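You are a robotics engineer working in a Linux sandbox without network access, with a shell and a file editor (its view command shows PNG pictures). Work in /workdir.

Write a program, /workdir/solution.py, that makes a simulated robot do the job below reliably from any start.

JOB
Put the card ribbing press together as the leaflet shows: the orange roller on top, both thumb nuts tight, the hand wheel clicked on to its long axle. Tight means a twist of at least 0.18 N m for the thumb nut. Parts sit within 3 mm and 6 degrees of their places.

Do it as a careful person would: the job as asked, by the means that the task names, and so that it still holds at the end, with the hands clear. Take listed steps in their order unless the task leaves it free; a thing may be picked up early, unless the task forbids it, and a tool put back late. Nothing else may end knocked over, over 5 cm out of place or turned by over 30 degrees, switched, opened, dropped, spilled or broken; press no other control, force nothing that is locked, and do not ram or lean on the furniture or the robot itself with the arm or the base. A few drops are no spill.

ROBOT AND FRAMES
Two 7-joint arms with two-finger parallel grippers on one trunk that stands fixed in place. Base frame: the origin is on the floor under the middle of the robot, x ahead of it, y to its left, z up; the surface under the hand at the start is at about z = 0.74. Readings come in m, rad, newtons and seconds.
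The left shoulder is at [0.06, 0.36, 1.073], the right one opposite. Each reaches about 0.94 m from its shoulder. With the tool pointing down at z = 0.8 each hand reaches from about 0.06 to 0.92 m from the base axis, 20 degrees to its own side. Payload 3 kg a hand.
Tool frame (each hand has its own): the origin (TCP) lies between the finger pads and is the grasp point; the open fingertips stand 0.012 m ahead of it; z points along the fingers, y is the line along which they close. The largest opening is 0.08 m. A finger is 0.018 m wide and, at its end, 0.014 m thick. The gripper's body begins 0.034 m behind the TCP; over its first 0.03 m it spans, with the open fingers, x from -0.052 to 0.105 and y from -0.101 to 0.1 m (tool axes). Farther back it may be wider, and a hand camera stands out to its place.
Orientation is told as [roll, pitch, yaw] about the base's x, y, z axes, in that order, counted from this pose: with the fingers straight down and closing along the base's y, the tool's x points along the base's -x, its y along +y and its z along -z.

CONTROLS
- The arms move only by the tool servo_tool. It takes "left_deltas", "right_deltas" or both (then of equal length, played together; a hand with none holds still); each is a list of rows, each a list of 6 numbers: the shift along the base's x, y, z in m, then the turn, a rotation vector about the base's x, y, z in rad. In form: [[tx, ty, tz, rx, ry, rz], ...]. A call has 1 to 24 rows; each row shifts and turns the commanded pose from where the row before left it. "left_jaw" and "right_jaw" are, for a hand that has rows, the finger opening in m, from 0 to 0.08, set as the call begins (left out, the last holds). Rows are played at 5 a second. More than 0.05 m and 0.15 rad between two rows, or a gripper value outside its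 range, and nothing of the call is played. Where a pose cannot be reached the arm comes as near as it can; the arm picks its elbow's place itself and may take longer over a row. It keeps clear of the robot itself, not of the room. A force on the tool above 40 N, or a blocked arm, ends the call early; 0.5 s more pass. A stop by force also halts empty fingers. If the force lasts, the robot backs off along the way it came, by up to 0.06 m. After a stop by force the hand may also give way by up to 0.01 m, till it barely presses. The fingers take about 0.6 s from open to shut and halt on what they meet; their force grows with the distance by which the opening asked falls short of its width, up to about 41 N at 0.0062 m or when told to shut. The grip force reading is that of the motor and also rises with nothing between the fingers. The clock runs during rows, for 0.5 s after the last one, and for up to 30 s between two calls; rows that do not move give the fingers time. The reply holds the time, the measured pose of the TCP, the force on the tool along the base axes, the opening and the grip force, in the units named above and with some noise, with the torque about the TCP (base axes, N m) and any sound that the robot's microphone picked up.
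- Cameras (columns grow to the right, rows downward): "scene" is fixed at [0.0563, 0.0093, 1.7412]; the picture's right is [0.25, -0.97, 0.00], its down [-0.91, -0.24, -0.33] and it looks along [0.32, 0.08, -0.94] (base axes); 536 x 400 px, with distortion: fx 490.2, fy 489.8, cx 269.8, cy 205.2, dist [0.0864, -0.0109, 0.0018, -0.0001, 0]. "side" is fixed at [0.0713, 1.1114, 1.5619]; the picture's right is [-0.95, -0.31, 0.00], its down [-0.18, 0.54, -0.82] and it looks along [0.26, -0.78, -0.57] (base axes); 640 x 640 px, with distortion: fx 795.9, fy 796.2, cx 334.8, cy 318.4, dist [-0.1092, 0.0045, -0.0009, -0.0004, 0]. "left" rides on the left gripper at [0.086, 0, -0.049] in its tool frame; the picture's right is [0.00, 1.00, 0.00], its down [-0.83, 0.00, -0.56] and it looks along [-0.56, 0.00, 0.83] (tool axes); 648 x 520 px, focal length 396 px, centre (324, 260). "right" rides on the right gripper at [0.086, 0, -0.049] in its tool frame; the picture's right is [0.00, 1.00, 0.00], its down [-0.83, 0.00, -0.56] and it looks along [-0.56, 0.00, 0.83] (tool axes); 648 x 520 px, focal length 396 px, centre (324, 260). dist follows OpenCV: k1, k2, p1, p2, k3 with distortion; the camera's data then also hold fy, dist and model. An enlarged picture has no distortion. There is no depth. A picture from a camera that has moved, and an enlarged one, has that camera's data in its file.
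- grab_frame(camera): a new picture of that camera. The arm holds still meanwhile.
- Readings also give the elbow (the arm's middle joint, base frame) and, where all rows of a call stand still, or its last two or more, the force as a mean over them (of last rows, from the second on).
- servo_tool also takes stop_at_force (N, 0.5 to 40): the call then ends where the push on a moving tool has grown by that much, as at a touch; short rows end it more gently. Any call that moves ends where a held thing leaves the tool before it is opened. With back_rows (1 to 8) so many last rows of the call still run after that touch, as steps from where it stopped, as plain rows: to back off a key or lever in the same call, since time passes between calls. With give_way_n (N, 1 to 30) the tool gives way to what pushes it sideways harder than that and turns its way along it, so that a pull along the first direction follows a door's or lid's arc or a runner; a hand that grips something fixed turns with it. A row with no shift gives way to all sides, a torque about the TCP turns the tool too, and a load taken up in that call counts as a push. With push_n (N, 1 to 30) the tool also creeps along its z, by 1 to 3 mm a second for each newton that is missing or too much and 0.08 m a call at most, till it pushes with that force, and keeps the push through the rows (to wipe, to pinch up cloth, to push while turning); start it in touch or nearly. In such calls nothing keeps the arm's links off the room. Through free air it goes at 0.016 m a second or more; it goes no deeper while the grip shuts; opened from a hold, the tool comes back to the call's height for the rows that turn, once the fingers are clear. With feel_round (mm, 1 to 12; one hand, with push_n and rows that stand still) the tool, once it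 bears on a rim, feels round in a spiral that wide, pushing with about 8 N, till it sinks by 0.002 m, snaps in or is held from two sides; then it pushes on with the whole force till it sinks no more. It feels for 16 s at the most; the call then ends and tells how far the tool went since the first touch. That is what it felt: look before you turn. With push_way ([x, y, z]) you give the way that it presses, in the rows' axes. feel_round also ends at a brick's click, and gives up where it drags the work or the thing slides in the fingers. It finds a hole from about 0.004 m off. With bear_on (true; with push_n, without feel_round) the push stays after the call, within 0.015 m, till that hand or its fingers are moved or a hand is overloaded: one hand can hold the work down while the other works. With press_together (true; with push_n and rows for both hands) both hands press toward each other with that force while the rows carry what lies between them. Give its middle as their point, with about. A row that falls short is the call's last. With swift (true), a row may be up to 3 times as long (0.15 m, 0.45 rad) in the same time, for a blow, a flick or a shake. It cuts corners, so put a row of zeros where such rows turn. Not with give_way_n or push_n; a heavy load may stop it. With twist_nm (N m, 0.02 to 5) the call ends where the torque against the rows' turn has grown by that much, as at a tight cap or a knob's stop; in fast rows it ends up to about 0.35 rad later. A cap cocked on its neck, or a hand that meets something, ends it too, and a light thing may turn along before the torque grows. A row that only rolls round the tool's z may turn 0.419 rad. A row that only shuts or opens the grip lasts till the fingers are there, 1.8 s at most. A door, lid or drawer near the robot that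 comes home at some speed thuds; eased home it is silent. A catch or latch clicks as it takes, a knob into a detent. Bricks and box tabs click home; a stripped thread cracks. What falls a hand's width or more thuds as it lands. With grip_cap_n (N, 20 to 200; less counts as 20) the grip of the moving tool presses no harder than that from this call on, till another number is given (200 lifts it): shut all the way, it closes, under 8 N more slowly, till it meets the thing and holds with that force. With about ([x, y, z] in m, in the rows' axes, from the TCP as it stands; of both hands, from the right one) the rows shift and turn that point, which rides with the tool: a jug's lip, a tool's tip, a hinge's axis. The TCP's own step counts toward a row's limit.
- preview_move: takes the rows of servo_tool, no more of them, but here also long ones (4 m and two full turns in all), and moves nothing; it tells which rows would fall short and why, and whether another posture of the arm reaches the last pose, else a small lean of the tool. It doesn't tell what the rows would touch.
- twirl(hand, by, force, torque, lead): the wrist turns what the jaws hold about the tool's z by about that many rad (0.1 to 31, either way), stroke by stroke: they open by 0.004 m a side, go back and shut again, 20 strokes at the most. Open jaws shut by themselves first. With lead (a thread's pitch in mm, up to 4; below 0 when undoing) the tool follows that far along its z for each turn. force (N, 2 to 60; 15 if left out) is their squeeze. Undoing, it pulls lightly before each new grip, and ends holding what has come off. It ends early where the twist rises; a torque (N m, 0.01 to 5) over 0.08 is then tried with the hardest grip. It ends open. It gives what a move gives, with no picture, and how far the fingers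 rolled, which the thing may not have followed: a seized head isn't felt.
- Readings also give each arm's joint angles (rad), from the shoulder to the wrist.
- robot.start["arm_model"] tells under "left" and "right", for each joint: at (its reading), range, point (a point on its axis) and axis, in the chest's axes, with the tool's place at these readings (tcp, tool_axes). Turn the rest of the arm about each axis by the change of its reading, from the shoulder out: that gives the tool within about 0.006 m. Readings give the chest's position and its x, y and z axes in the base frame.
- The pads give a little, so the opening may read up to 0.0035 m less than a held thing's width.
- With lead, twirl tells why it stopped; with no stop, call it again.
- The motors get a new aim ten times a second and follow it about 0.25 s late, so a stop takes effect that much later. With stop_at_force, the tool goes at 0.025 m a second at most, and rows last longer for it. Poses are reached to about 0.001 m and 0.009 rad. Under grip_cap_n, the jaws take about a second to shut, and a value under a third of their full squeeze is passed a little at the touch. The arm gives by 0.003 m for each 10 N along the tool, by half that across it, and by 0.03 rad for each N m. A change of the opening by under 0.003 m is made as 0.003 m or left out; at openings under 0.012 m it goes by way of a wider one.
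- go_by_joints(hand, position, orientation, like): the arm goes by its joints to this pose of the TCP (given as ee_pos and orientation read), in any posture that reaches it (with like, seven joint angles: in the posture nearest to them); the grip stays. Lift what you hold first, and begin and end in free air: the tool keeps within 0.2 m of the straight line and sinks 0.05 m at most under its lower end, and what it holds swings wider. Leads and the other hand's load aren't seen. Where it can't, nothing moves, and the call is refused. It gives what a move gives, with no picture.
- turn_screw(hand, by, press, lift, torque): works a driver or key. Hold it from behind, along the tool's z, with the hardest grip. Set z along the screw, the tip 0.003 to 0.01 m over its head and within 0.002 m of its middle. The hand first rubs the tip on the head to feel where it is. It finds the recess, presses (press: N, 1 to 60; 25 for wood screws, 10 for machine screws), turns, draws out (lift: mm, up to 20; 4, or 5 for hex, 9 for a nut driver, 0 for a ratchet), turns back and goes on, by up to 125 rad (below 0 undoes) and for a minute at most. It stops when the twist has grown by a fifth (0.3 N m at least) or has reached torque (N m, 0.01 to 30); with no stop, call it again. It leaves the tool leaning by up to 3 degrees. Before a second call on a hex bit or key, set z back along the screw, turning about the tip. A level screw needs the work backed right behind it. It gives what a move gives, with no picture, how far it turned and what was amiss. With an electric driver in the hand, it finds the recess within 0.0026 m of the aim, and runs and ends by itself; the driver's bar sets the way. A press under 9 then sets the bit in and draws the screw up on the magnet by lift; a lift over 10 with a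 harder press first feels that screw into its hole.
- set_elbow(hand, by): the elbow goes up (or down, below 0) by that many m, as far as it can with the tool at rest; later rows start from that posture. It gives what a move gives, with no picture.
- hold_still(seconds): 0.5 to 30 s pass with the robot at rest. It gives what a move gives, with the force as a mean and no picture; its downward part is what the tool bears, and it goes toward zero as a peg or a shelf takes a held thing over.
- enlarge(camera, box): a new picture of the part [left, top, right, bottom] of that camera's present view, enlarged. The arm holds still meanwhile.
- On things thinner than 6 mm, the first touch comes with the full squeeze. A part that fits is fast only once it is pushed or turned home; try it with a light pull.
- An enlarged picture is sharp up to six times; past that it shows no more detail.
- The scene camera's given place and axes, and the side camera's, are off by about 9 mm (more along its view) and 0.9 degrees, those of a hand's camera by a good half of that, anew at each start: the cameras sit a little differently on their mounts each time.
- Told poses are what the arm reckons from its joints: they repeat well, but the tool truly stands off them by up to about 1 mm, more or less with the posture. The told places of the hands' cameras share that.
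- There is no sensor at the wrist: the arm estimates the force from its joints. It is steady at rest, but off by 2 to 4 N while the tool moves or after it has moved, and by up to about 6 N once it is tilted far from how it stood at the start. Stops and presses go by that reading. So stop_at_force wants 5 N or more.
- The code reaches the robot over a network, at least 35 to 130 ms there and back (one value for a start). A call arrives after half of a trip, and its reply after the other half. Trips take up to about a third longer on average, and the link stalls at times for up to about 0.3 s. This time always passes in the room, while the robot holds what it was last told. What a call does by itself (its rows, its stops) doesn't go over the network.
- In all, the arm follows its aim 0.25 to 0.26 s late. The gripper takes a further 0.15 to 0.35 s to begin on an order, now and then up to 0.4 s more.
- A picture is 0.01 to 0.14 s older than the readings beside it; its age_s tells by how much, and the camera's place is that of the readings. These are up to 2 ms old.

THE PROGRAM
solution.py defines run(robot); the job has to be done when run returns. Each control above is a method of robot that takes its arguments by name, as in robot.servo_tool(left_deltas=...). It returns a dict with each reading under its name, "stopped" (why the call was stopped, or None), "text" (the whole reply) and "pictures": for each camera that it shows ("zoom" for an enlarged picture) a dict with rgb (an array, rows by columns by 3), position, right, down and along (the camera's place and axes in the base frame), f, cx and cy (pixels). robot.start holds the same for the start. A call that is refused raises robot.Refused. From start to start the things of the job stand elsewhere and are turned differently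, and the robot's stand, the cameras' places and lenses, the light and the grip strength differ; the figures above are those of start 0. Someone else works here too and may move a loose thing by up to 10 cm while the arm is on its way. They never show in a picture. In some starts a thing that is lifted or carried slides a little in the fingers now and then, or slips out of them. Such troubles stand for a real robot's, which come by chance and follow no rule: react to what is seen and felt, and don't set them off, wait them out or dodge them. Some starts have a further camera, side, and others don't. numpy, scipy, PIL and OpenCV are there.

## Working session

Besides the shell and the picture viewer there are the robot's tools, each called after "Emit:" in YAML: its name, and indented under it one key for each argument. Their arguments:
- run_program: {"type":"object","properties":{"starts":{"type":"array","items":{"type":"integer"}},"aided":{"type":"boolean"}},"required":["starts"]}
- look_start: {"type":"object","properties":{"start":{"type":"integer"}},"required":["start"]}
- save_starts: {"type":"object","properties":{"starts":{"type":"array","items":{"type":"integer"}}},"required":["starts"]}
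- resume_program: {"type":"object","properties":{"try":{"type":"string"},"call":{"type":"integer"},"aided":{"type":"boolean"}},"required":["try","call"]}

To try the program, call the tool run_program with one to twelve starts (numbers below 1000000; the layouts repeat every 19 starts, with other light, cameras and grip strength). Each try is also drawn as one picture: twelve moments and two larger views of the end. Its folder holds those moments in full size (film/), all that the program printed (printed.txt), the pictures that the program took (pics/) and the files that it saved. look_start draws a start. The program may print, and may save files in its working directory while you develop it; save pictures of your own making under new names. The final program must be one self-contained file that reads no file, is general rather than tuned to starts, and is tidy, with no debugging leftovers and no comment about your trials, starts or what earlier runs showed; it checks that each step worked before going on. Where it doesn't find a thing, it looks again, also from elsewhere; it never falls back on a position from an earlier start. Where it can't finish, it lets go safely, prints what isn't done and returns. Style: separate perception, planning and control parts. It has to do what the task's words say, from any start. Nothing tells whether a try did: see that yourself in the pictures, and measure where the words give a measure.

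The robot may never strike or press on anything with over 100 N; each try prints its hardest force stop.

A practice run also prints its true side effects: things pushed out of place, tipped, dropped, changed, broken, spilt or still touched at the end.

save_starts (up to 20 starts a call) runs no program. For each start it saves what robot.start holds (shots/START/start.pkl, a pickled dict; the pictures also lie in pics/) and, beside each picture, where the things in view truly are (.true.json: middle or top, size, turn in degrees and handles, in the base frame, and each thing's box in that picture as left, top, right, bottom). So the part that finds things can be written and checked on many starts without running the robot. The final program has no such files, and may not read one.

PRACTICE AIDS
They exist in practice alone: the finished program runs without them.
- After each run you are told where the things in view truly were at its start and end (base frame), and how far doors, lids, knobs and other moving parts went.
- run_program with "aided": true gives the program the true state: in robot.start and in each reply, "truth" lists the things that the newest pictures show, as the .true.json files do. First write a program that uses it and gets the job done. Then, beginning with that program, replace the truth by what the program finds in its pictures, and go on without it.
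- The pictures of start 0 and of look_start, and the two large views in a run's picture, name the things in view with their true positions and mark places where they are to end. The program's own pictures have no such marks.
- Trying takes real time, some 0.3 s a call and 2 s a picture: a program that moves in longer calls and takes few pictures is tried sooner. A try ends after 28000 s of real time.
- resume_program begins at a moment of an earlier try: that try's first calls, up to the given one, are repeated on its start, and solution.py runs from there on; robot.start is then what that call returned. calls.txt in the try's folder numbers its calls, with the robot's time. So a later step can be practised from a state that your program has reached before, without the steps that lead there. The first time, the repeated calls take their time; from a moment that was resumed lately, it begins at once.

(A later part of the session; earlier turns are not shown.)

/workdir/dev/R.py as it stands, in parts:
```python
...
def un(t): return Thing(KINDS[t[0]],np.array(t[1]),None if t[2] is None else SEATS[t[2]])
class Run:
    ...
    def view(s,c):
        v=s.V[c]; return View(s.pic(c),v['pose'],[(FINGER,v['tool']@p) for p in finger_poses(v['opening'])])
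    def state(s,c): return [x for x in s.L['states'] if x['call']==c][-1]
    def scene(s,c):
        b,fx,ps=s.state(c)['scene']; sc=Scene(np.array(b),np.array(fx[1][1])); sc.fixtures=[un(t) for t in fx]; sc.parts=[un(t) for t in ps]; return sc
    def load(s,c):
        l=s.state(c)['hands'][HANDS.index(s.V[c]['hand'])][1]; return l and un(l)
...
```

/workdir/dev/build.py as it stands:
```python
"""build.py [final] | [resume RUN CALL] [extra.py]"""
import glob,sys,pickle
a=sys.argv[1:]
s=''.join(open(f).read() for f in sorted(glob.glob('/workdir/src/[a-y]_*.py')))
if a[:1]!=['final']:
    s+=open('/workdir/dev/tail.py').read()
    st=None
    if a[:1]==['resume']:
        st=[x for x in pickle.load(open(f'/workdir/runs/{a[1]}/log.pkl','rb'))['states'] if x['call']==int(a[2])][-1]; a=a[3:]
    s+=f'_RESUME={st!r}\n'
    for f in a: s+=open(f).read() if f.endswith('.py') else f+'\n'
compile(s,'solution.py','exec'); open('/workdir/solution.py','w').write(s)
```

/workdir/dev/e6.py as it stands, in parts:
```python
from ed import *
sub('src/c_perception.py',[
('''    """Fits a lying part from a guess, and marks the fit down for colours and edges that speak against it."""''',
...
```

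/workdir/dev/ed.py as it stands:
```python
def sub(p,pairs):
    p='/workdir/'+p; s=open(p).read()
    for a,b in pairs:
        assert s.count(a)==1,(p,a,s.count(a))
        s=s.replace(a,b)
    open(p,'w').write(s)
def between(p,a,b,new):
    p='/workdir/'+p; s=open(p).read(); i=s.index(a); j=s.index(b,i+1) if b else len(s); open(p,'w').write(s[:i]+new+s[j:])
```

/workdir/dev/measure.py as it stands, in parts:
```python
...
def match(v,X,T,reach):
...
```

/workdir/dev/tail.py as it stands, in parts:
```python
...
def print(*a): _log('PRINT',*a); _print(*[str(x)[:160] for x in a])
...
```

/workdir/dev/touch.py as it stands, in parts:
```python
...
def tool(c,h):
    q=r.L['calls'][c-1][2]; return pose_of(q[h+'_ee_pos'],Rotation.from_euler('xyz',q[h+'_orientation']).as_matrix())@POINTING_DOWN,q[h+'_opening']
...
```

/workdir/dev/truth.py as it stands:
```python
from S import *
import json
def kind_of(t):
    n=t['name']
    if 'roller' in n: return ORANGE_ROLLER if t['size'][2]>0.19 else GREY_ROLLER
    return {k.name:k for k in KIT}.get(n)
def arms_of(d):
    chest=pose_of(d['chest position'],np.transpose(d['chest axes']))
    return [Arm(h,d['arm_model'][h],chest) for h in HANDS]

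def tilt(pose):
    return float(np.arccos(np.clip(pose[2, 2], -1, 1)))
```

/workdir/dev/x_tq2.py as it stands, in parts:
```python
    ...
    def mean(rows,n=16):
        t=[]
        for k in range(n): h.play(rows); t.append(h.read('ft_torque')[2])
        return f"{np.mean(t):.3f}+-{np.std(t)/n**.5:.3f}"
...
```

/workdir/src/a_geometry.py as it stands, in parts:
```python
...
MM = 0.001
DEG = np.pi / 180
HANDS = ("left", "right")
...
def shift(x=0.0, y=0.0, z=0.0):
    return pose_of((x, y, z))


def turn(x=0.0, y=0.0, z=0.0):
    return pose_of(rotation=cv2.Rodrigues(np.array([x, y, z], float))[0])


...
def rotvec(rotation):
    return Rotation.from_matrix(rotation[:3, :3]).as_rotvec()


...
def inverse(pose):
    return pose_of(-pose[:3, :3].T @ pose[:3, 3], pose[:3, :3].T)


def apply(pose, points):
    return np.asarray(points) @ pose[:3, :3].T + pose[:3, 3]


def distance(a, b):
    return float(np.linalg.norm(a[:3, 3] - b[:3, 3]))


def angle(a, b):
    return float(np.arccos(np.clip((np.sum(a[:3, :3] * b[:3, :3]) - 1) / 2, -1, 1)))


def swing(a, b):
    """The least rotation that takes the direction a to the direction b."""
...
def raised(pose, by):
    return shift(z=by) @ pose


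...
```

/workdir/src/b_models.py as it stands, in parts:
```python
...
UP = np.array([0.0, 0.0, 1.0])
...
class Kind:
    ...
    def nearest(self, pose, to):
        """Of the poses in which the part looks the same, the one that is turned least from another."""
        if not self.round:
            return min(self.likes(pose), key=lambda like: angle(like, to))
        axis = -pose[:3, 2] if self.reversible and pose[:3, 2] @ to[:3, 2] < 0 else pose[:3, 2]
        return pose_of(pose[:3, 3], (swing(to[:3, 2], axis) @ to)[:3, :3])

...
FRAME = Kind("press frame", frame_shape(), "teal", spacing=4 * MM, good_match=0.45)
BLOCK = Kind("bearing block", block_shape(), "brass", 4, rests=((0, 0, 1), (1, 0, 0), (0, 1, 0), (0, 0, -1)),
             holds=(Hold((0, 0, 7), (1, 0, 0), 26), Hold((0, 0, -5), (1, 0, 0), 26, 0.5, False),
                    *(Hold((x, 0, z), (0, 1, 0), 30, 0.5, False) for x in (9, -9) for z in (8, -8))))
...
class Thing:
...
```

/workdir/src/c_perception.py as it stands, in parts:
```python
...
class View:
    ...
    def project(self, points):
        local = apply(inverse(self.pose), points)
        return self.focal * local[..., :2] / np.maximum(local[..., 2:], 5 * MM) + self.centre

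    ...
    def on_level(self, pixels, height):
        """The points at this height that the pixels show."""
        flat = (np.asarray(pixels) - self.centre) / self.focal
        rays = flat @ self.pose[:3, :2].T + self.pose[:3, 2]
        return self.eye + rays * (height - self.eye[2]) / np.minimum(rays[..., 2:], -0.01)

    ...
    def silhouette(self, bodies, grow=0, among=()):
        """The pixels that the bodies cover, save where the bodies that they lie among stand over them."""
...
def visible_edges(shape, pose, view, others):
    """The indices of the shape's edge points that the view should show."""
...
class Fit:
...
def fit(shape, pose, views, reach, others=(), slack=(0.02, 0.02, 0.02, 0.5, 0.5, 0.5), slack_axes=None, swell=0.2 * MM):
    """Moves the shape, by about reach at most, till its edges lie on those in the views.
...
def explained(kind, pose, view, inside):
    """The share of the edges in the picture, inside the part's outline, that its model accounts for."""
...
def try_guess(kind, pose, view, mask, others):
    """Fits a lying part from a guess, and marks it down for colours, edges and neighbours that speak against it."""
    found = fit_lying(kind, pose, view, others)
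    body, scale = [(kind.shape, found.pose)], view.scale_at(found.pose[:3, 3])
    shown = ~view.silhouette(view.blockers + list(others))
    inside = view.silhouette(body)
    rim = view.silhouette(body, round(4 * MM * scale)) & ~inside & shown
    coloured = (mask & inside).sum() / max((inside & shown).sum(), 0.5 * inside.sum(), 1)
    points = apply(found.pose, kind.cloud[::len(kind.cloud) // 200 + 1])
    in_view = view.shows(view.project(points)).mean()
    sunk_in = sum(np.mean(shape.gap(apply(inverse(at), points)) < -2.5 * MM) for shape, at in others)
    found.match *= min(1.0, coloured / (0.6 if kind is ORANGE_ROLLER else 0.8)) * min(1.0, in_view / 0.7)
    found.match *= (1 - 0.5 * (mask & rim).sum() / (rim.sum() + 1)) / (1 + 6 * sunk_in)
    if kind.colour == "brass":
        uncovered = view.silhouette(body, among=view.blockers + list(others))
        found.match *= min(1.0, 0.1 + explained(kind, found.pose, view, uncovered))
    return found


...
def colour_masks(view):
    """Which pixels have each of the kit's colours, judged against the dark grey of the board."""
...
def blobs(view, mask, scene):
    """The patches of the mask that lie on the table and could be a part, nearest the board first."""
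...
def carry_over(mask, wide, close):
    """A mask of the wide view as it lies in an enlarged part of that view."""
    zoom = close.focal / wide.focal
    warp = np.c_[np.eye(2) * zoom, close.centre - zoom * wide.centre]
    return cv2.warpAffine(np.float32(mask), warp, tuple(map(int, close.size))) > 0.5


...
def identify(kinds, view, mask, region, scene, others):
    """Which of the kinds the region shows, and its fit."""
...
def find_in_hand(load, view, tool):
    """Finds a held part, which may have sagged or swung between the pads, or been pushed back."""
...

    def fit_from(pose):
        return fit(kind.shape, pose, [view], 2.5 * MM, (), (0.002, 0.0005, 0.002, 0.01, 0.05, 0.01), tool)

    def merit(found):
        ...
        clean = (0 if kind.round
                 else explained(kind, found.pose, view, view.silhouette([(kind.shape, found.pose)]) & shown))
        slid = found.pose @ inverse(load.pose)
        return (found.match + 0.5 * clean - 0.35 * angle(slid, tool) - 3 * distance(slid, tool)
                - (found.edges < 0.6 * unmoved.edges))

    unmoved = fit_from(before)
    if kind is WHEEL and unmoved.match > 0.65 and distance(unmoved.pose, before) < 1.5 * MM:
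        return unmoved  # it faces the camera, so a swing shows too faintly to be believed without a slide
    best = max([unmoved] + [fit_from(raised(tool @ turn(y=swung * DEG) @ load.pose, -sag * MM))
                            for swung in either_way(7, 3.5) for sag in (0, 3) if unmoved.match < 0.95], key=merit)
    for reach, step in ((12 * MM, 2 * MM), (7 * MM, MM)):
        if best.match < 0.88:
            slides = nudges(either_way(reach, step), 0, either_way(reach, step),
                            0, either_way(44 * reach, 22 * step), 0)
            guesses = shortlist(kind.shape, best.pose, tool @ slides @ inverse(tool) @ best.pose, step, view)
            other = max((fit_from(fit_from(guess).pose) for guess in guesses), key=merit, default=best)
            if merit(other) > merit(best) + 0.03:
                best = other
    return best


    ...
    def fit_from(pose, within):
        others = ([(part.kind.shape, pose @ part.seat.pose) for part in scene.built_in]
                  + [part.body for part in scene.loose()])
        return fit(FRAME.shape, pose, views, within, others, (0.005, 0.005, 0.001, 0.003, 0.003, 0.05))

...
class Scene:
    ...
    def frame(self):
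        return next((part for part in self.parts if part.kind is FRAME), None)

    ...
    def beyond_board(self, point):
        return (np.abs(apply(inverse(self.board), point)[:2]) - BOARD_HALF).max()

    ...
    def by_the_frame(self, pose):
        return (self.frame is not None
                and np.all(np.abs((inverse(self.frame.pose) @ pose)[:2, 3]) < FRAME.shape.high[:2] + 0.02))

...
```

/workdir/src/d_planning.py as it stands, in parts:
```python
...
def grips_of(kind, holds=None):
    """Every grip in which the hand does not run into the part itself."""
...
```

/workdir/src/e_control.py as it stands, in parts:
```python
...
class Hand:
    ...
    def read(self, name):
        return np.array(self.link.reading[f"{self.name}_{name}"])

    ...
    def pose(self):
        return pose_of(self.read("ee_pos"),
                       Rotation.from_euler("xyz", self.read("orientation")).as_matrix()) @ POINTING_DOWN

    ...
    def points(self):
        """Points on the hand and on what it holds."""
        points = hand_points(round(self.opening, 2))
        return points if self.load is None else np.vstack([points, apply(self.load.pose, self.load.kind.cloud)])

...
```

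```bash
cd /workdir && for f in runs/0[34]*_start*/dev.txt; do awk -v f=$(basename $(dirname $f)) '/find_in_hand/{k=$4} /feel lower_in/{ if ($6>2.5 && !(k=="nut" && $6<8)) printf "%s:%s:%s:%s ", f, substr($1,2), k, $6; }' $f; done | fold -w 200; echo; grep -h "feel lower_in" runs/0[34]*_start*/dev.txt | wc -l; cat dev/t_slide.py
```

```text
030_start92:46:block:36.9 031_start110:240:nut:8.2 031_start111:196:plate:17.0 031_start111:203:plate:15.6 031_start111:210:plate:16.7 031_start111:217:plate:17.0 031_start122:77:block:37.2 031_start9
8:197:block:15.2 032_start129:67:block:37.0 032_start131:84:roller:11.5 032_start135:188:block:33.4 035_start114:140:platform:33.6 035_start114:146:platform:34.0 035_start114:152:platform:31.4 035_sta
rt114:158:platform:30.4 035_start114:229:platform:31.0 038_start147:133:block:8.1 040_start158:141:block:32.1 040_start159:173:block:3.4 040_start159:199:block:32.6 040_start159:205:block:31.3 040_sta
rt159:211:block:34.5 040_start160:69:block:37.0 040_start164:171:platform:7.5 040_start164:177:platform:6.9 040_start164:183:platform:6.6 040_start164:260:plate:17.6 040_start167:332:roller:14.8 040_s
tart167:338:roller:14.4 040_start167:344:roller:17.3 040_start167:350:roller:14.4 040_start167:479:roller:14.7 040_start167:485:roller:15.4 040_start167:491:roller:19.4 040_start167:623:roller:15.0 04
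0_start167:629:roller:14.7 040_start167:635:roller:22.5 040_start167:641:roller:17.3 040_start167:768:roller:15.7 040_start167:774:roller:14.3 040_start167:780:roller:22.1 040_start167:786:roller:15.5
 040_start167:909:roller:14.9 040_start167:915:roller:14.6 040_start167:921:roller:14.5 040_start167:927:roller:14.5 040_start167:1052:roller:14.3 040_start167:1058:roller:15.2 040_start167:1064:rolle
r:14.8 040_start167:1200:roller:7.6 040_start167:1206:roller:7.4 040_start167:1212:roller:7.8 040_start167:1218:roller:7.3 040_start169:154:block:17.4 040_start169:160:block:14.8 040_start169:166:bloc
k:36.9 040_start169:172:block:18.3 040_start169:210:block:14.7 040_start169:216:block:5.2 040_start169:222:block:3.3 040_start169:228:block:34.6 040_start169:264:block:16.2 040_start169:320:block:16.6
 040_start169:326:block:18.5 040_start169:332:block:37.1 040_start169:338:block:17.2 040_start169:375:block:17.3 040_start169:381:block:16.4 040_start169:387:block:16.9 040_start169:393:block:13.8 040
_start169:429:block:16.9 040_start169:435:block:19.7 040_start169:441:block:2.9 040_start169:447:block:14.4 040_start169:483:block:11.1 040_start169:489:block:4.9 040_start169:495:block:2.7 040_start1
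69:501:block:34.5 
903
from R import *
import collections
def cases(kinds,per=3):
    f='/tmp/slide_cases.pkl'
    if not os.path.exists(f):
        C=[]
        for d in sorted(glob.glob('/workdir/runs/028_*')+glob.glob('/workdir/runs/017_*')):
            if d.endswith('73'): continue
            r=Run(os.path.basename(d))
            for l in open(d+'/dev.txt'):
                if 'find_in_hand' in l:
                    c=int(l[1:].split()[0]); ld=r.load(c)
                    if ld: C.append((r.name,c,KINDS.index(ld.kind),ld.pose,r.V[c],r.L['calls'][c-1][3][0],r.files[c]))
        pickle.dump(C,open(f,'wb'))
    C=pickle.load(open(f,'rb'))
    for k in kinds:
        K=[c for c in C if KINDS[c[2]] is k]
        for name,c,_,pose,v,pic,fn in K[::max(1,len(K)//per)]:
            yield name,c,k,pose,v['tool'],View(dict(pic,rgb=cv2.imread(fn)[:,:,::-1].copy()),v['pose'],[(FINGER,v['tool']@p) for p in finger_poses(v['opening'])])
def test(fn,kinds,per,amp=1):
    rng=np.random.default_rng(0); E=collections.defaultdict(list); t0=time.time()
    for name,c,k,pose,tool,view in cases(kinds,per):
        a=rng.uniform(0,6.28); s=rng.uniform(1,5)*MM*amp
        prior=shift(s*np.cos(a),0,s*np.sin(a))@turn(y=rng.uniform(-10,10)*DEG*amp)@pose
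        f=fn(Thing(k,prior),view,tool); got=k.nearest(inverse(tool)@f.pose,pose)
        E[k.name].append((np.linalg.norm(apply(got,k.shape.corners)-apply(pose,k.shape.corners),axis=1).max()*1000,f'{name[1:3]}:{name[-2:]}/{c}'))
    for k,e in E.items():
        e.sort(); x=np.array([a for a,b in e]); print(f'  {k:14s} n={len(e)} med {np.median(x):.1f} >1.5:{(x>1.5).sum()} >2.5:{(x>2.5).sum()}',[(round(float(a),1),b) for a,b in e[-3:]])
    print('  time',round((time.time()-t0)/sum(map(len,E.values())),2))
if __name__=='__main__':
    test(find_in_hand,KIT[1:],40)
```

```bash
cd /workdir/dev; cat > t_in.py <<'E'
from R import *
import re
rows=[]
for d in sorted(glob.glob('/workdir/runs/0[34]*_start*')):
    n=os.path.basename(d)
    if n[:3] in('033','034','036','039') or not os.path.exists(d+'/log.pkl'): continue
    r=Run(n); S={x['call']:x for x in r.L['states']}
    for l in open(d+'/dev.txt'):
        m=re.match(r'\[(\d+) \d+s\] feel lower_in short ([\d.]+)',l)
        if not m: continue
        c=int(m[1]); st=[h for h in S[c-1]['hands'] if h[1]]
        if not st: continue
        st=st[0]; ld=un(st[1])
        if ld.kind is not BLOCK: continue
        g=inverse(grips_of(BLOCK)[st[2]].tool); q=ld.pose; s=q@inverse(g)
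        rows.append((n,c,float(m[2]),*(s[:3,3]*1000),*(rotvec(s)/DEG)))
pickle.dump(rows,open('/tmp/in.pkl','wb'))
A=np.array([x[2:] for x in rows]); ok=A[:,0]<2.5
for lo,hi in ((0,.5),(.5,1),(1,1.5),(1.5,2),(2,3),(3,20)):
    k=(abs(A[:,5])>=lo)&(abs(A[:,5])<hi); print(lo,hi,k.sum(),'fail',(k&~ok).sum())
for x in rows:
    if (x[2]>2.5 and '169' not in x[0]) or (abs(x[7])>2 and '169' not in x[0]) or ('169' in x[0] and (x[1]<270 or x[2]<2.5)): print(x[0],x[1],x[2],np.round(x[3:6],1),np.round(x[6:],1))
E
python t_in.py
```

```text
0 0.5 165 fail 1
0.5 1 92 fail 5
1 1.5 33 fail 4
1.5 2 9 fail 0
2 3 16 fail 5
3 20 23 fail 22
030_start92 46 36.9 [-0.8  0.1  1.6] [ 0.  -0.6 -0.2]
031_start111 66 0.7 [ 0.   0.  -0.9] [ 0.1 -2.8  0.1]
031_start122 77 37.2 [ 0.4 -0.   0.3] [-0.1  0.6 -0.1]
031_start98 48 0.5 [-0.1 -0.   0.7] [-0.1 -2.   0.1]
031_start98 67 0.9 [ 0.4  0.1 -0.7] [ 0.3 -3.1 -0.3]
031_start98 197 15.2 [-0.1  0.1 -0.6] [ 0.2 -3.4 -0.2]
031_start98 203 1.6 [-0.2  0.1 -0.4] [ 0.1 -2.5 -0.3]
031_start98 221 1.2 [-1.1  0.   0.1] [ 0.1 -2.7  0.2]
032_start129 67 37.0 [ 0.8 -0.2 -0.5] [-0.1 -0.   0. ]
032_start135 188 33.4 [-0.9 -0.   0.6] [ 0.1 -1.3  0.1]
037_start136 67 0.7 [ 0.5  0.  -0.9] [ 0.1 -2.3 -0.2]
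037_start136 187 1.5 [-0.1  0.  -0.4] [-0.  -2.1 -0.1]
037_start142 48 0.3 [-0.6 -0.  -0.6] [ 0.2 -2.6  0. ]
037_start145 71 0.7 [ 0.7 -0.1 -0.6] [-0.2 -2.5  0. ]
038_start147 133 8.1 [ 0.3 -0.  -0.9] [ 0.1 -1.3 -0.1]
038_start149 155 1.9 [-0.5 -0.   0.2] [ 0.1 -2.5  0.1]
040_start158 141 32.1 [ 0.2  0.  -0.7] [ 0.2 -0.9 -0.2]
040_start159 173 3.4 [-0.2 -0.2  1.5] [0.1 1.  0.1]
040_start159 199 32.6 [ 0.2  0.  -0. ] [-0.1 -0.8 -0. ]
040_start159 205 31.3 [ 0.2  0.  -0. ] [ 0.1 -1.  -0.1]
040_start159 211 34.5 [ 0.  -0.   0.3] [ 0.1 -2.  -0.1]
040_start159 217 0.8 [0.  0.  0.3] [ 0.2 -2.3 -0.1]
040_start160 69 37.0 [ 0.2 -0.  -0.8] [ 0.1  1.3 -0.2]
040_start169 48 1.0 [ 0.3 -0.  -1.1] [-0.2 -0.7 -0.1]
040_start169 65 0.3 [-0.3 -0.1  0.4] [-0.1 -0.1 -0.2]
040_start169 154 17.4 [ 0.8 -0.1 -1. ] [-0.2 -3.4  0.2]
040_start169 160 14.8 [ 0.8 -0.1 -1. ] [-0.2 -3.4  0.2]
040_start169 166 36.9 [ 0.9 -0.1 -1. ] [-0.2 -3.4  0.3]
040_start169 172 18.3 [ 0.9 -0.1 -1. ] [-0.2 -3.6  0.3]
040_start169 210 14.7 [-0.3 -0.1 -0.8] [ 0.  -3.5  0.1]
040_start169 216 5.2 [-0.4 -0.1 -0.5] [ 0.1 -2.1  0.1]
040_start169 222 3.3 [-0.3 -0.1  1.3] [-0.1 -3.9  0.3]
040_start169 228 34.6 [-0.5 -0.1  1.5] [-0.1 -4.6  0.3]
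040_start169 264 16.2 [-0.2 -0.1  1.2] [-0.1 -3.1  0. ]
040_start169 270 0.8 [-0.3 -0.1  2. ] [-0.1 -0.2  0.1]
040_start169 537 1.3 [ 0.3 -0.1 -0.4] [ 0.  -2.3  0.1]
```

```bash
cd /workdir/dev; cat > t_steady.py <<'E'
from R import *
import re
from multiprocessing import Pool
def one(d):
    n=os.path.basename(d); out=[]
    if n[:3] in('033','034','036','039') or not os.path.exists(d+'/log.pkl'): return out
    r=Run(n); rng=np.random.default_rng(0)
    for l in open(d+'/dev.txt'):
        m=re.match(r'\[(\d+) \d+s\] find_in_hand block m=([\d.]+) n=\d+ d=([\d.]+)/([\d.]+)',l)
        if not m: continue
        c=int(m[1]); ld=r.load(c) ; st=r.state(c-1)['hands'][HANDS.index(r.V[c]['hand'])]
        if not st[1]: continue
        b=un(st[1]).pose; g=inverse(grips_of(BLOCK)[st[2]].tool); tool=r.V[c]['tool']; v=r.view(c)
        F=lambda p:fit(BLOCK.shape,tool@p,[v],2.5*MM,(),(0.002,0.0005,0.002,0.01,0.003,0.01),tool)
        f=F(b); fg=F(g)
        a=rng.uniform(0,6.28); s=rng.uniform(2,6)*MM; w=rng.uniform(-10,10)
        p=shift(s*np.cos(a),0,s*np.sin(a))@turn(y=w*DEG)@inverse(tool)@f.pose; fs=F(p)
        out.append((n,c,float(m[2]),float(m[3]),float(m[4]),f.match,distance(f.pose,tool@b)*1000,angle(f.pose,tool@b)/DEG,fg.match,distance(fg.pose,tool@g)*1000,np.allclose(b,g),fs.match,distance(fs.pose,tool@p)*1000,w,s*1000))
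    return out
if __name__=='__main__':
    with Pool(4) as P: R_=sum(P.map(one,sorted(glob.glob('/workdir/runs/0[34]*_start*')+glob.glob('/workdir/runs/02[89]*_start*'))),[])
    pickle.dump(R_,open('/tmp/steady.pkl','wb'))
    A=np.array([x[2:] for x in R_],float)
    first=A[:,8]>0
    print('first looks',first.sum(),'match pct',np.percentile(A[first,3],[1,5,25,50]).round(2),'shift pct',np.percentile(A[first,4],[50,75,90,95,99]).round(1),'angle',np.percentile(A[first,5],[50,90,99]).round(2))
    for x in R_:
        if x[5]<0.75 or x[6]>1.5 or x[3]>2: print(x[0],x[1],'log',x[2:5],'steady',np.round(x[5:8],2),'first' if x[10] else '')
    for m in (.65,.7,.75,.8):
        for dd in (1.5,2): print(m,dd,'false accept',((A[:,9]>m)&(A[:,10]<dd)&(abs(A[:,11])>2.5)).mean().round(3),'accept',((A[:,3]>m)&(A[:,4]<dd)).mean().round(3))
E
nproc; time python t_steady.py | cut -c1-110
```

```text
2
first looks 476 match pct [0.61 0.73 0.81 0.84] shift pct [0.5 0.7 0.9 1.1 1.4] angle [0.12 0.23 0.32]
028_start67 169 log (0.71, 0.4, 0.1) steady [0.71 0.42 0.13] first
028_start69 47 log (0.8, 2.4, 0.5) steady [0.57 0.99 0.09] 
028_start69 71 log (0.86, 3.1, 0.2) steady [0.63 0.53 0.15] 
028_start70 152 log (0.86, 1.5, 0.6) steady [0.68 0.24 0.08] first
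028_start71 154 log (0.88, 1.3, 4.6) steady [0.56 1.04 0.03] first
028_start72 205 log (0.89, 1.7, 3.9) steady [0.75 0.61 0.16] 
028_start73 354 log (0.95, 1.9, 0.3) steady [0.95 1.94 0.25] first
028_start74 252 log (0.85, 1.0, 1.1) steady [0.74 0.55 0.22] first
028_start74 288 log (0.91, 1.4, 2.4) steady [0.81 1.88 0.06] 
028_start74 302 log (0.73, 0.6, 0.4) steady [0.74 0.51 0.06] first
029_start80 110 log (0.9, 2.8, 0.4) steady [0.67 1.18 0.13] 
029_start81 41 log (0.77, 0.4, 0.6) steady [0.71 0.33 0.07] first
029_start81 198 log (0.76, 0.3, 1.0) steady [0.73 0.49 0.03] first
029_start81 217 log (0.83, 2.7, 0.5) steady [0.56 0.69 0.09] 
029_start82 162 log (0.76, 0.9, 5.0) steady [0.61 1.01 0.1 ] first
029_start82 164 log (0.74, 0.6, 0.1) steady [0.75 0.65 0.09] 
029_start82 179 log (0.65, 0.5, 1.4) steady [0.61 0.83 0.16] first
029_start82 183 log (0.71, 0.3, 1.5) steady [0.65 0.56 0.06] 
029_start84 186 log (0.85, 6.3, 0.6) steady [0.49 0.55 0.05] 
029_start94 285 log (0.68, 0.7, 1.8) steady [0.67 0.36 0.08] first
029_start94 302 log (0.86, 2.5, 0.2) steady [0.7  1.01 0.02] 
030_start91 150 log (0.78, 0.9, 2.3) steady [0.72 0.32 0.12] 
030_start91 165 log (0.73, 0.3, 0.5) steady [0.73 0.28 0.39] 
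030_start93 198 log (0.89, 0.4, 6.1) steady [0.75 0.65 0.14] first
030_start95 63 log (0.84, 2.4, 0.1) steady [0.57 1.   0.09] 
030_start95 262 log (0.77, 1.2, 3.5) steady [0.7  0.19 0.03] first
031_start110 161 log (0.62, 3.8, 0.4) steady [0.62 0.32 0.19] first
031_start110 164 log (0.9, 2.4, 0.2) steady [0.9  2.47 0.07] 
031_start112 109 log (0.86, 4.3, 0.9) steady [0.59 0.45 0.1 ] 
031_start113 201 log (0.68, 0.7, 0.4) steady [0.64 0.67 0.22] first
031_start113 203 log (0.76, 0.1, 1.1) steady [0.75 0.16 0.06] 
031_start113 218 log (0.84, 1.6, 0.4) steady [0.86 1.57 0.03] 
031_start119 61 log (0.88, 2.1, 0.4) steady [0.88 0.53 0.06] 
031_start119 161 log (0.79, 0.5, 1.1) steady [0.72 0.77 0.17] first
031_start120 48 log (0.87, 3.5, 0.4) steady [0.55 0.52 0.04] first
031_start120 153 log (0.9, 1.1, 6.3) steady [0.66 0.61 0.31] first
031_start98 216 log (0.89, 1.5, 2.7) steady [0.8  1.63 0.03] first
032_start124 162 log (0.75, 0.7, 0.5) steady [0.74 0.29 0.03] 
032_start124 164 log (0.73, 0.5, 0.4) steady [0.74 0.22 0.06] 
032_start130 220 log (0.76, 0.1, 0.2) steady [0.75 0.13 0.14] 
032_start131 139 log (0.94, 1.5, 3.4) steady [0.63 0.6  0.25] first
032_start131 172 log (0.9, 0.7, 6.0) steady [0.74 0.71 0.13] first
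035_start115 63 log (0.87, 1.7, 0.3) steady [0.69 0.4  0.09] 
037_start138 147 log (0.88, 1.4, 7.2) steady [0.7  0.86 0.11] first
037_start139 151 log (0.84, 0.9, 5.6) steady [0.7  0.6  0.14] first
037_start141 177 log (0.9, 2.1, 0.7) steady [0.84 0.39 0.11] first
037_start143 65 log (0.86, 3.0, 1.0) steady [0.6  0.87 0.04] 
037_start144 61 log (0.8, 0.9, 0.5) steady [0.73 0.14 0.07] first
037_start144 100 log (0.72, 1.3, 0.4) steady [0.71 0.11 0.04] 
037_start144 102 log (0.76, 0.2, 0.6) steady [0.74 0.31 0.02] 
037_start144 203 log (0.81, 4.1, 1.4) steady [0.46 0.47 0.06] 
037_start146 46 log (0.83, 5.1, 0.5) steady [0.6  0.72 0.14] 
038_start150 166 log (0.88, 0.3, 3.5) steady [0.72 0.1  0.06] first
038_start155 115 log (0.85, 1.6, 0.7) steady [0.84 1.64 0.08] 
038_start157 44 log (0.77, 0.5, 1.0) steady [0.74 0.1  0.03] 
038_start157 60 log (0.78, 0.8, 0.5) steady [0.74 0.49 0.11] first
038_start157 148 log (0.89, 0.9, 2.0) steady [0.69 0.51 0.24] first
038_start157 166 log (0.71, 1.1, 0.7) steady [0.7  0.98 0.11] first
038_start165 64 log (0.74, 0.1, 0.1) steady [0.75 0.07 0.11] 
040_start158 159 log (0.76, 0.8, 1.7) steady [0.6  0.31 0.15] first
040_start158 173 log (0.67, 0.8, 1.0) steady [0.66 0.88 0.16] first
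040_start158 177 log (0.7, 0.2, 0.2) steady [0.7  0.19 0.12] 
040_start159 172 log (0.81, 1.8, 0.7) steady [0.63 0.6  0.03] 
040_start159 176 log (0.86, 2.8, 0.9) steady [0.59 0.18 0.04] 
040_start163 211 log (0.84, 10.6, 40.7) steady [0.4  0.93 0.04] first
040_start163 215 log (0.66, 3.4, 8.2) steady [0.67 1.12 0.02] 
040_start163 220 log (0.62, 0.1, 0.6) steady [0.66 0.34 0.04] 
040_start164 43 log (0.87, 2.4, 0.8) steady [0.84 0.23 0.28] first
040_start166 45 log (0.74, 0.2, 0.2) steady [0.74 0.2  0.06] 
040_start166 47 log (0.72, 0.1, 0.1) steady [0.71 0.09 0.09] 
040_start168 176 log (0.75, 0.4, 0.5) steady [0.74 0.36 0.05] first
040_start169 219 log (0.88, 2.2, 0.2) steady [0.69 0.33 0.07] 
040_start169 261 log (0.86, 2.2, 1.3) steady [0.7  0.41 0.07] 
040_start169 282 log (0.87, 1.2, 1.7) steady [0.7  0.67 0.07] first
040_start169 492 log (0.84, 4.3, 1.1) steady [0.67 0.55 0.1 ] 
040_start169 505 log (0.88, 3.6, 0.1) steady [0.71 0.31 0.03] 
0.65 1.5 false accept 0.022 accept 0.98
0.65 2 false accept 0.073 accept 0.984
0.7 1.5 false accept 0.009 accept 0.967
0.7 2 false accept 0.031 accept 0.971
0.75 1.5 false accept 0.002 accept 0.947
0.75 2 false accept 0.007 accept 0.951
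0.8 1.5 false accept 0.001 accept 0.843
0.8 2 false accept 0.001 accept 0.846
real	0m46.997s
user	1m29.126s
sys	0m1.661s
```

```bash
cd /workdir && python - <<'E'
import sys; sys.path.insert(0,'dev')
from ed import *
sub('src/c_perception.py',[
('''    def fit_from(pose):
        return fit(kind.shape, pose, [view], 2.5 * MM, (), (0.002, 0.0005, 0.002, 0.01, 0.05, 0.01), tool)
''','''    def fit_from(pose, swing_slack=0.05):
        return fit(kind.shape, pose, [view], 2.5 * MM, (), (0.002, 0.0005, 0.002, 0.01, swing_slack, 0.01), tool)
'''),
('''        return unmoved  # it faces the camera, so a swing shows too faintly to be believed without a slide
''','''        return unmoved  # it faces the camera, so a swing shows too faintly to be believed without a slide
    if kind is BLOCK:  # a slight error in the camera's place looks like a swing, so a plain sag is tried first
        sagged = max((fit_from(raised(before, -sag * MM), 0.003) for sag in (0, 2, 4)), key=merit)
        if sagged.match > 0.75:
            return sagged
''')])
E
python dev/build.py; cd dev; cat > t_steady2.py <<'E'
from R import *
import re
from multiprocessing import Pool
def one(d):
    n=os.path.basename(d); out=[]
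    if n[:3] in('033','034','036','039') or not os.path.exists(d+'/log.pkl'): return out
    r=Run(n); cur=None
    for l in open(d+'/dev.txt'):
        m=re.match(r'\[(\d+) \d+s\] find_in_hand block m=([\d.]+) n=\d+ d=([\d.]+)/([\d.]+)',l)
        if not m: continue
        c=int(m[1]); ld=r.load(c) ; st=r.state(c-1)['hands'][HANDS.index(r.V[c]['hand'])]
        if not st[1] or not ld: continue
        b=un(st[1]).pose; g=inverse(grips_of(BLOCK)[st[2]].tool); tool=r.V[c]['tool']; v=r.view(c)
        if np.allclose(b,g) or cur is None: cur=Thing(BLOCK,b)
        f=find_in_hand(cur,v,tool); cur.pose=BLOCK.nearest(inverse(tool)@f.pose,cur.pose)
        s=cur.pose@inverse(g); s0=ld.pose@inverse(g)
        out.append((n,c,f.match,float(m[2]),s[0,3]*1000,s[2,3]*1000,rotvec(s)[1]/DEG,s0[0,3]*1000,s0[2,3]*1000,rotvec(s0)[1]/DEG,np.degrees(np.arccos(-tool[2,2]))))
    return out
if __name__=='__main__':
    with Pool(2) as P: R_=sum(P.map(one,sorted(glob.glob('/workdir/runs/0[34]*_start*')+glob.glob('/workdir/runs/02[89]*_start*'))),[])
    A=np.array([x[2:] for x in R_],float)
    print('swing>2 new',(abs(A[:,4])>2).sum(),'old',(abs(A[:,7])>2).sum(),'of',len(A))
    last=None
    for x in R_:
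        if (abs(x[6])>2 or abs(x[5]-x[8])>1.2) and x[10]<25:
            if last!=(x[0],round(x[6])): print(x[0],x[1],np.round(x[2:4],2),'new',np.round(x[4:7],1),'old',np.round(x[7:10],1),'tilt',round(x[10]))
            last=(x[0],round(x[6]))
E
time python t_steady2.py
```

```text
swing>2 new 27 old 141 of 1377
028_start73 385 [0.83 0.82] new [ 1.  -0.4 -3.7] old [ 1.3 -0.9 -7.5] tilt 22
029_start82 162 [0.76 0.76] new [-1.5  1.5  5. ] old [-1.5  1.5  5. ] tilt 3
030_start93 198 [0.89 0.89] new [-0.9  1.1  6.1] old [-0.9  1.1  6.1] tilt 5
030_start95 262 [0.77 0.77] new [-0.5  0.1 -3.5] old [-0.5  0.1 -3.5] tilt 0
031_start120 153 [0.9 0.9] new [-1.3  2.   6.3] old [-1.3  2.   6.3] tilt 5
037_start138 147 [0.88 0.88] new [-0.8  0.2  7.2] old [-0.8  0.2  7.2] tilt 6
037_start139 151 [0.84 0.84] new [-1.2  1.8  5.6] old [-1.2  1.8  5.6] tilt 4
038_start150 166 [0.88 0.88] new [-0.8  0.8  3.5] old [-0.8  0.8  3.5] tilt 2
040_start163 211 [0.84 0.84] new [ -0.5 -11.7 -40.7] old [ -0.5 -11.7 -40.7] tilt 15
040_start169 492 [0.84 0.84] new [-0.2  2.5 -3.7] old [-0.3  2.5 -3.8] tilt 5/workdir/dev/t_steady2.py:17: RuntimeWarning: invalid value encountered in arccos
  out.append((n,c,f.match,float(m[2]),s[0,3]*1000,s[2,3]*1000,rotvec(s)[1]/DEG,s0[0,3]*1000,s0[2,3]*1000,rotvec(s0)[1]/DEG,np.degrees(np.arccos(-tool[2,2]))))

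real	2m15.738s
user	4m6.097s
sys	0m1.323s
```

```bash
cd /workdir; cd dev; cat > t_tilt.py <<'E'
from R import *
import re
rows=[]
for d in sorted(glob.glob('/workdir/runs/0[34]*_start*')):
    n=os.path.basename(d)
    if n[:3] in('033','034','036','039') or not os.path.exists(d+'/log.pkl'): continue
    r=Run(n); S={x['call']:x for x in r.L['states']}
    for l in open(d+'/dev.txt'):
        m=re.match(r'\[(\d+) \d+s\] find_in_hand block',l)
        if not m: continue
        c=int(m[1]); h=HANDS.index(r.V[c]['hand']); st=S[c-1]['hands'][h]
        if not st[1] or not S[c]['hands'][h][1]: continue
        g=inverse(grips_of(BLOCK)[st[2]].tool)
        if not np.allclose(un(st[1]).pose,g): continue
        tool=r.V[c]['tool']; p=tool@g
        if p[2,2]<0.9: continue
        lean=rotvec(swing(UP,p[:3,2]))@tool[:3,:3]/DEG
        rows.append((n,c,lean[1],rotvec(un(S[c]['hands'][h][1]).pose@inverse(g))[1]/DEG,r.scene(c).beyond_board(p[:3,3])*1000))
A=np.array([x[2:] for x in rows]); print(len(A),np.percentile(abs(A[:,0]),[50,75,90,95,99]).round(1))
for x in rows:
    if abs(x[2])>1.5: print(x[0],x[1],np.round(x[2:],1))
E
python t_tilt.py; grep -n "class Kind" -A62 ../src/b_models.py
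```

```text
349 [ 0.3  0.6  0.8 18.3 22.8]
030_start86 152 [-22.9  -0.6  14.5]
030_start88 80 [-20.9   0.1  13.7]
030_start92 155 [19.2  0.5 16.8]
030_start93 164 [24.7 -0.2 13.7]
031_start111 133 [18.3 -0.5 15.7]
031_start112 59 [18.  -0.5 14.8]
031_start112 175 [20.3  3.9 13. ]
032_start126 64 [19.7  1.1 13. ]
032_start130 130 [19.1 -0.7 15.8]
032_start131 59 [18.5 -0.3 12.7]
032_start131 139 [20.7  3.4 13.4]
037_start143 151 [-22.7  -0.4  14.8]
037_start145 64 [20.3 -1.3 13.7]
038_start149 149 [19.1 -1.1 16.7]
038_start150 59 [18.4 -0.5 11.8]
038_start150 133 [20.1  5.1 13.7]
040_start162 153 [-22.9  -0.5  13.2]
040_start164 64 [19.8  1.  13.3]
040_start168 159 [19.6 -0.3 16.8]
040_start169 59 [18.  -0.3 11.6]
040_start169 133 [24.1  0.2 14.4]
108:class Kind:
109-    """A kind of thing. rests are the directions in it that can point up when it lies still."""
110-    name: str
111-    shape: Shape
112-    colour: str = ""
113-    count: int = 1
114-    round: bool = False
115-    reversible: bool = False
116-    rests: tuple = ((0, 0, 1),)
117-    holds: tuple = ()
118-    spacing: float = 3 * MM
119-    good_match: float = 0.58  # less for things with rounded or shiny edges, which show badly
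120-
121-    def __post_init__(self):
122-        self.cloud = surface_points(self.shape.solids, self.spacing)
123-        a, b, c = np.sort(self.shape.high - self.shape.low)
124-        self.least_area, self.most_area = a * c, b * c
125-        self.aspects = {}  # the edges that show from each direction, filled in as they are needed
126-
127-    def likes(self, pose):
128-        """The poses in which the part looks the same; of a round part, one has its y level."""
129-        if not self.round:
130-            return [pose, pose @ HALF_TURN]
131-        ends = [pose, pose @ turn(x=np.pi)] if self.reversible else [pose]
132-        return [end @ turn(z=np.arctan2(end[2, 1], end[2, 0]) + spin * DEG)
133-                for end in ends for spin in range(0, 360, 15)]
134-
135-    def nearest(self, pose, to):
136-        """Of the poses in which the part looks the same, the one that is turned least from another."""
137-        if not self.round:
138-            return min(self.likes(pose), key=lambda like: angle(like, to))
139-        axis = -pose[:3, 2] if self.reversible and pose[:3, 2] @ to[:3, 2] < 0 else pose[:3, 2]
140-        return pose_of(pose[:3, 3], (swing(to[:3, 2], axis) @ to)[:3, :3])
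141-
142-    def turned(self, a, b):
143-        """The angle between two poses of the part, leaving out turns that make no difference."""
144-        return angle(self.nearest(a, b), b)
145-
146-
147-ROLLER_HOLDS = tuple(Hold((0, 0, z), (0, 1, 0), 29, min((z / 20) ** 2, 2 + abs(z) / 100), abs(z) < 20)
148-                     for z in (0, 10, -10, 30, -30, 48, -48))
149-FRAME = Kind("press frame", frame_shape(), "teal", spacing=4 * MM, good_match=0.45)
150-BLOCK = Kind("bearing block", block_shape(), "brass", 4, rests=((0, 0, 1), (1, 0, 0), (0, 1, 0), (0, 0, -1)),
151-             holds=(Hold((0, 0, 7), (1, 0, 0), 26), Hold((0, 0, -5), (1, 0, 0), 26, 0.5, False),
152-                    *(Hold((x, 0, z), (0, 1, 0), 30, 0.5, False) for x in (9, -9) for z in (8, -8))))
153-PLATFORM = Kind("feed platform", platform_shape(), "white", 2,
154-                rests=((0, 0, 1), (0, 0.95, 0.31), (0.82, 0, 0.56), (0, 0, -1)),
155-                holds=(Hold((0, 0, 17), (0, 1, 0), 50, 0.5), Hold((0, 0, -19), (1, 0, 0), 60, 1.0, False),
156-                       *(Hold((x, y, 26.5), (1, 0, 0), 5.5, 0.3) for x in (54.2, -54.2) for y in (8, -8))),
157-                good_match=0.62)
158-GREY_ROLLER = Kind("grey roller", roller_shape(90), "white", round=True, reversible=True, rests=((1, 0, 0),),
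159-                   holds=ROLLER_HOLDS, good_match=0.5)
160-ORANGE_ROLLER = Kind("orange roller", roller_shape(108), "orange", round=True, rests=((1, 0, 0),),
161-                     holds=ROLLER_HOLDS, good_match=0.38)
162-PLATE = Kind("top plate", plate_shape(), "teal", rests=((0, 0, 1), (0, 0, -1)),
163-             holds=tuple(Hold((x, 0, z), (0, 1, 0), 56, abs(x) / 30, z > 0)
164-                         for z in (4.5, -3) for x in (0, 20, -20, 45, -45)))
165-NUT = Kind("thumb nut", nut_shape(), "brass", 2, round=True, rests=((0, 0, 1), (0.6, 0, 0.8), (0, 0, -1), (1, 0, 0)),
166-           holds=(Hold((0, 0, 5.5), (0, 1, 0), 26), Hold((0, 0, -4), (0, 1, 0), 26, 1.5, False)))
167-WHEEL = Kind("hand wheel", wheel_shape(), "white", round=True, rests=((1, 0, 0), (0, 0, 1), (0, 0, -1)),
168-             holds=(Hold((0, 0, 0), (0, 1, 0), 52.4),))
169-KIT = (FRAME, PLATE, ORANGE_ROLLER, PLATFORM, GREY_ROLLER, WHEEL, BLOCK, NUT)
170-
```

```bash
cd /workdir/dev; cat t_brass.py; time python t_brass.py 2>&1 | cut -c1-200 | tail -30
```

```text
from R import *
import re
from multiprocessing import Pool
def one(a):
    name,c,sc_call=a; r=Run(name); sc=r.scene(sc_call); sc.parts=[p for p in sc.parts if p.seat or p.kind is FRAME or not sc.by_the_frame(p.pose)]
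    close=r.view(c); w=max(k for k in r.V if k<c and r.V[k]['hand']==r.V[c]['hand'] and r.L['calls'][k-1][0]=='grab_frame'); wide=r.view(w)
    bodies=[p.body for p in sc.parts]; mask=colour_masks(wide)['brass']&~wide.silhouette([p.body for p in sc.parts if p.kind.colour=='brass'],2,among=bodies)
    B=[b[1] for b in blobs(wide,mask,sc)]
    if not B: return None
    mid=wide.project(close.on_level(close.size/2,.76))
    patch=min(B,key=lambda m:np.linalg.norm(np.argwhere(m).mean(0)[::-1]-mid)); region=carry_over(cv2.morphologyEx(np.uint8(patch),cv2.MORPH_CLOSE,np.ones((15,15),np.uint8)),wide,close)
    if not region.any(): return None
    k,f=identify([BLOCK],close,carry_over(mask,wide,close),region,sc,[b for b in bodies if close.silhouette([b]).any()])
    return f.match,f.pose[:3,3]
for name,lo,hi,scc,true in (('040_start167',86,168,168,(.579,-.037,.777)),('035_start114',182,215,215,(.512,.148,.788)),('035_start114',280,420,273,(.513,.158,.781))):
    cs=[int(c) for c,x,y in re.findall(r'\[(\d+) \d+s\] identify bearing block m=\S+ at \[ *(\S+) +(\S+)',open(f'../runs/{name}/dev.txt').read()) if lo<=int(c)<=hi and abs(float(y)-true[1]*1000)<200]
    with Pool(4) as p: res=[x for x in p.map(one,[(name,c,scc) for c in cs]) if x]
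    print(name,'right',sorted(round(m,2) for m,q in res if np.linalg.norm(q-true)<.005),'wrong',sorted(round(float(m),2) for m,q in res if np.linalg.norm(q-true)>=.005)[-6:])
040_start167 right [np.float64(0.7), np.float64(0.78), np.float64(0.78), np.float64(0.8), np.float64(0.82), np.float64(0.84), np.float64(0.85), np.float64(0.85), np.float64(0.86), np.float64(0.86), np
035_start114 right [np.float64(0.82), np.float64(0.83), np.float64(0.92), np.float64(0.92)] wrong [0.05, 0.18, 0.83, 0.88, 0.93, 0.96]
035_start114 right [] wrong [0.49, 0.52, 0.53, 0.56, 0.75, 0.92]
real	1m32.314s
user	2m57.536s
sys	0m2.010s
```

```bash
cd /workdir/dev; cat > t_brass2.py <<'E'
from R import *
import re
from multiprocessing import Pool
def one(a):
    name,c,sc_call=a; r=Run(name); sc=r.scene(sc_call); sc.parts=[p for p in sc.parts if p.seat or p.kind is FRAME or not sc.by_the_frame(p.pose)]
    close=r.view(c); w=max(k for k in r.V if k<c and r.V[k]['hand']==r.V[c]['hand'] and r.L['calls'][k-1][0]=='grab_frame'); wide=r.view(w)
    bodies=[p.body for p in sc.parts]; mask=colour_masks(wide)['brass']&~wide.silhouette([p.body for p in sc.parts if p.kind.colour=='brass'],2,among=bodies)
    B=[b[1] for b in blobs(wide,mask,sc)]
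    if not B: return None
    mid=wide.project(close.on_level(close.size/2,.76))
    patch=min(B,key=lambda m:np.linalg.norm(np.argwhere(m).mean(0)[::-1]-mid)); region=carry_over(cv2.morphologyEx(np.uint8(patch),cv2.MORPH_CLOSE,np.ones((15,15),np.uint8)),wide,close)
    if not region.any(): return None
    o=[b for b in bodies if close.silhouette([b]).any()]
    k,f=identify([BLOCK],close,carry_over(mask,wide,close),region,sc,o)
    im=close.rgb[:,:,::-1].copy()
    for p in close.project(apply(f.pose,BLOCK.shape.points[visible_edges(BLOCK.shape,f.pose,close,o)])): cv2.circle(im,(int(p[0]),int(p[1])),2,(0,0,255),-1)
    cv2.putText(im,f'{c} {f.match:.2f} n{f.edges}',(5,30),0,1,(0,255,255),2)
    return f.match,f.pose[:3,3],c,f.edges,im,apply(inverse(sc.frame.pose),f.pose[:3,3])
ims=[]
for name,lo,hi,scc,true in (('035_start114',182,215,215,(.512,.148,.788)),('035_start114',280,420,273,(.513,.158,.781))):
    cs=[int(c) for c,x,y in re.findall(r'\[(\d+) \d+s\] identify bearing block m=\S+ at \[ *(\S+) +(\S+)',open(f'../runs/{name}/dev.txt').read()) if lo<=int(c)<=hi and abs(float(y)-true[1]*1000)<200]
    with Pool(2) as p: res=[x for x in p.map(one,[(name,c,scc) for c in cs]) if x]
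    for m,q,c,n,im,loc in res:
        if m>.45 and np.linalg.norm(q-true)>=.005: print(c,round(m,2),n,np.round(q*1000),np.round(loc*1000)); ims.append(cv2.resize(im,(324,260)))
ims+= [ims[0]*0]*(-len(ims)%4)
cv2.imwrite('../view/m.png',np.vstack([np.hstack(ims[i:i+4]) for i in range(0,len(ims),4)]))
E
time python t_brass2.py
```

```text
186 0.93 246 [514. 153. 781.] [ 43. -32.  32.]
192 0.83 208 [512. 144. 784.] [ 34. -29.  36.]
193 0.96 297 [514. 150. 781.] [ 40. -32.  33.]
206 0.88 251 [516. 155. 780.] [ 45. -34.  32.]
323 0.49 38 [514. 187. 781.] [ 77. -32.  32.]
330 0.53 14 [450. 196. 785.] [87. 32. 36.]
352 0.52 165 [481. 184. 817.] [75.  1. 68.]
399 0.92 13 [426. 218. 763.] [110.  55.  14.]
402 0.75 20 [457. 176. 776.] [68. 25. 27.]
416 0.56 76 [517. 184. 774.] [ 74. -35.  25.]
real	1m8.721s
user	1m59.238s
sys	0m1.180s
```

View /workdir/view/m.png

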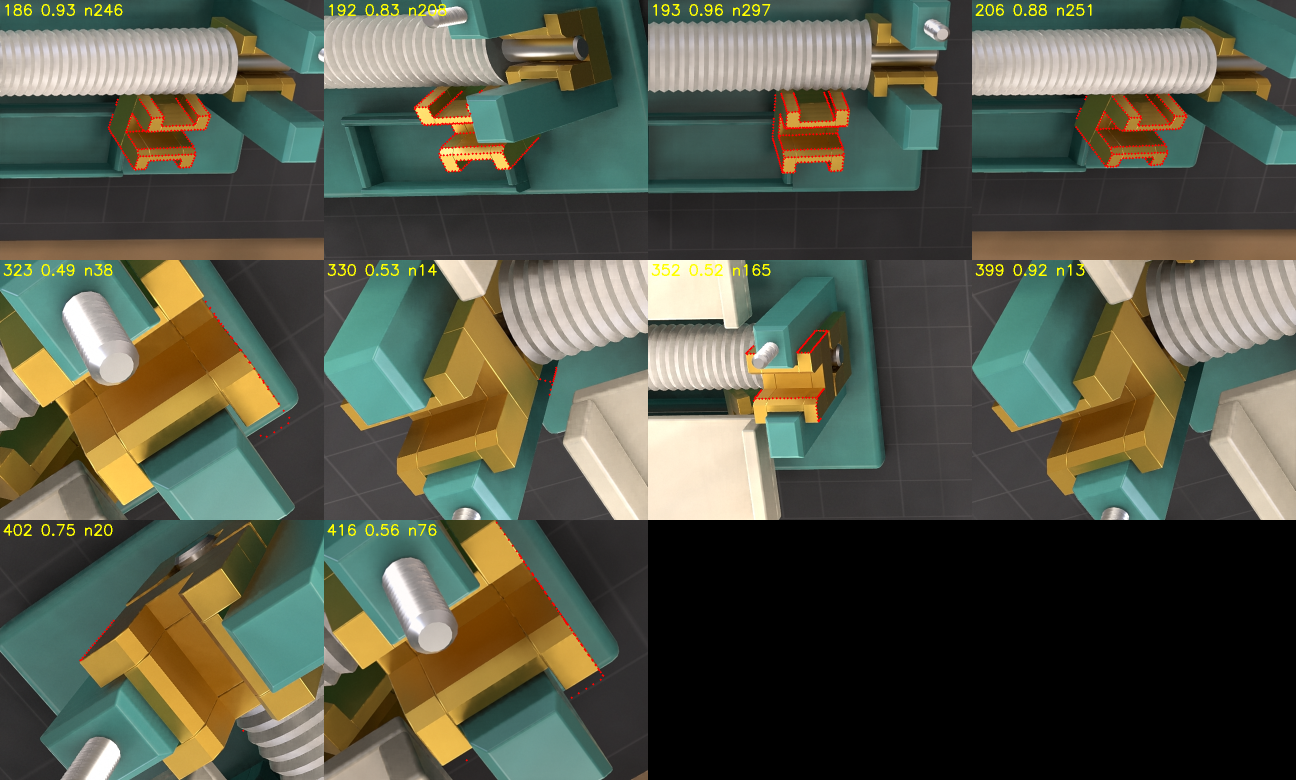

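```bash
cd /workdir && python - <<'E'
import sys; sys.path.insert(0,'dev')
from ed import *
sub('src/c_perception.py',[
('''        found.match *= min(1.0, 0.1 + explained(kind, found.pose, view, uncovered))
''','''        found.match *= min(1.0, 0.1 + explained(kind, found.pose, view, uncovered))
        found.match *= min(1.0, uncovered.sum() / (0.4 * inside.sum() + 1))
''')])
E
python dev/build.py; cd dev; python t_brass.py 2>&1 | sed 's/np.float64//g' | cut -c1-330
```

```text
040_start167 right [(0.7), (0.78), (0.78), (0.8), (0.82), (0.84), (0.85), (0.85), (0.86), (0.86), (0.86), (0.87), (0.88), (0.88), (0.89), (0.9), (0.9), (0.91), (0.92), (0.94), (0.96)] wrong [0.03, 0.05, 0.05, 0.05, 0.06, 0.06]
035_start114 right [(0.82), (0.83), (0.92), (0.92)] wrong [0.05, 0.18, 0.83, 0.88, 0.93, 0.96]
035_start114 right [] wrong [0.12, 0.12, 0.13, 0.14, 0.14, 0.2]
```

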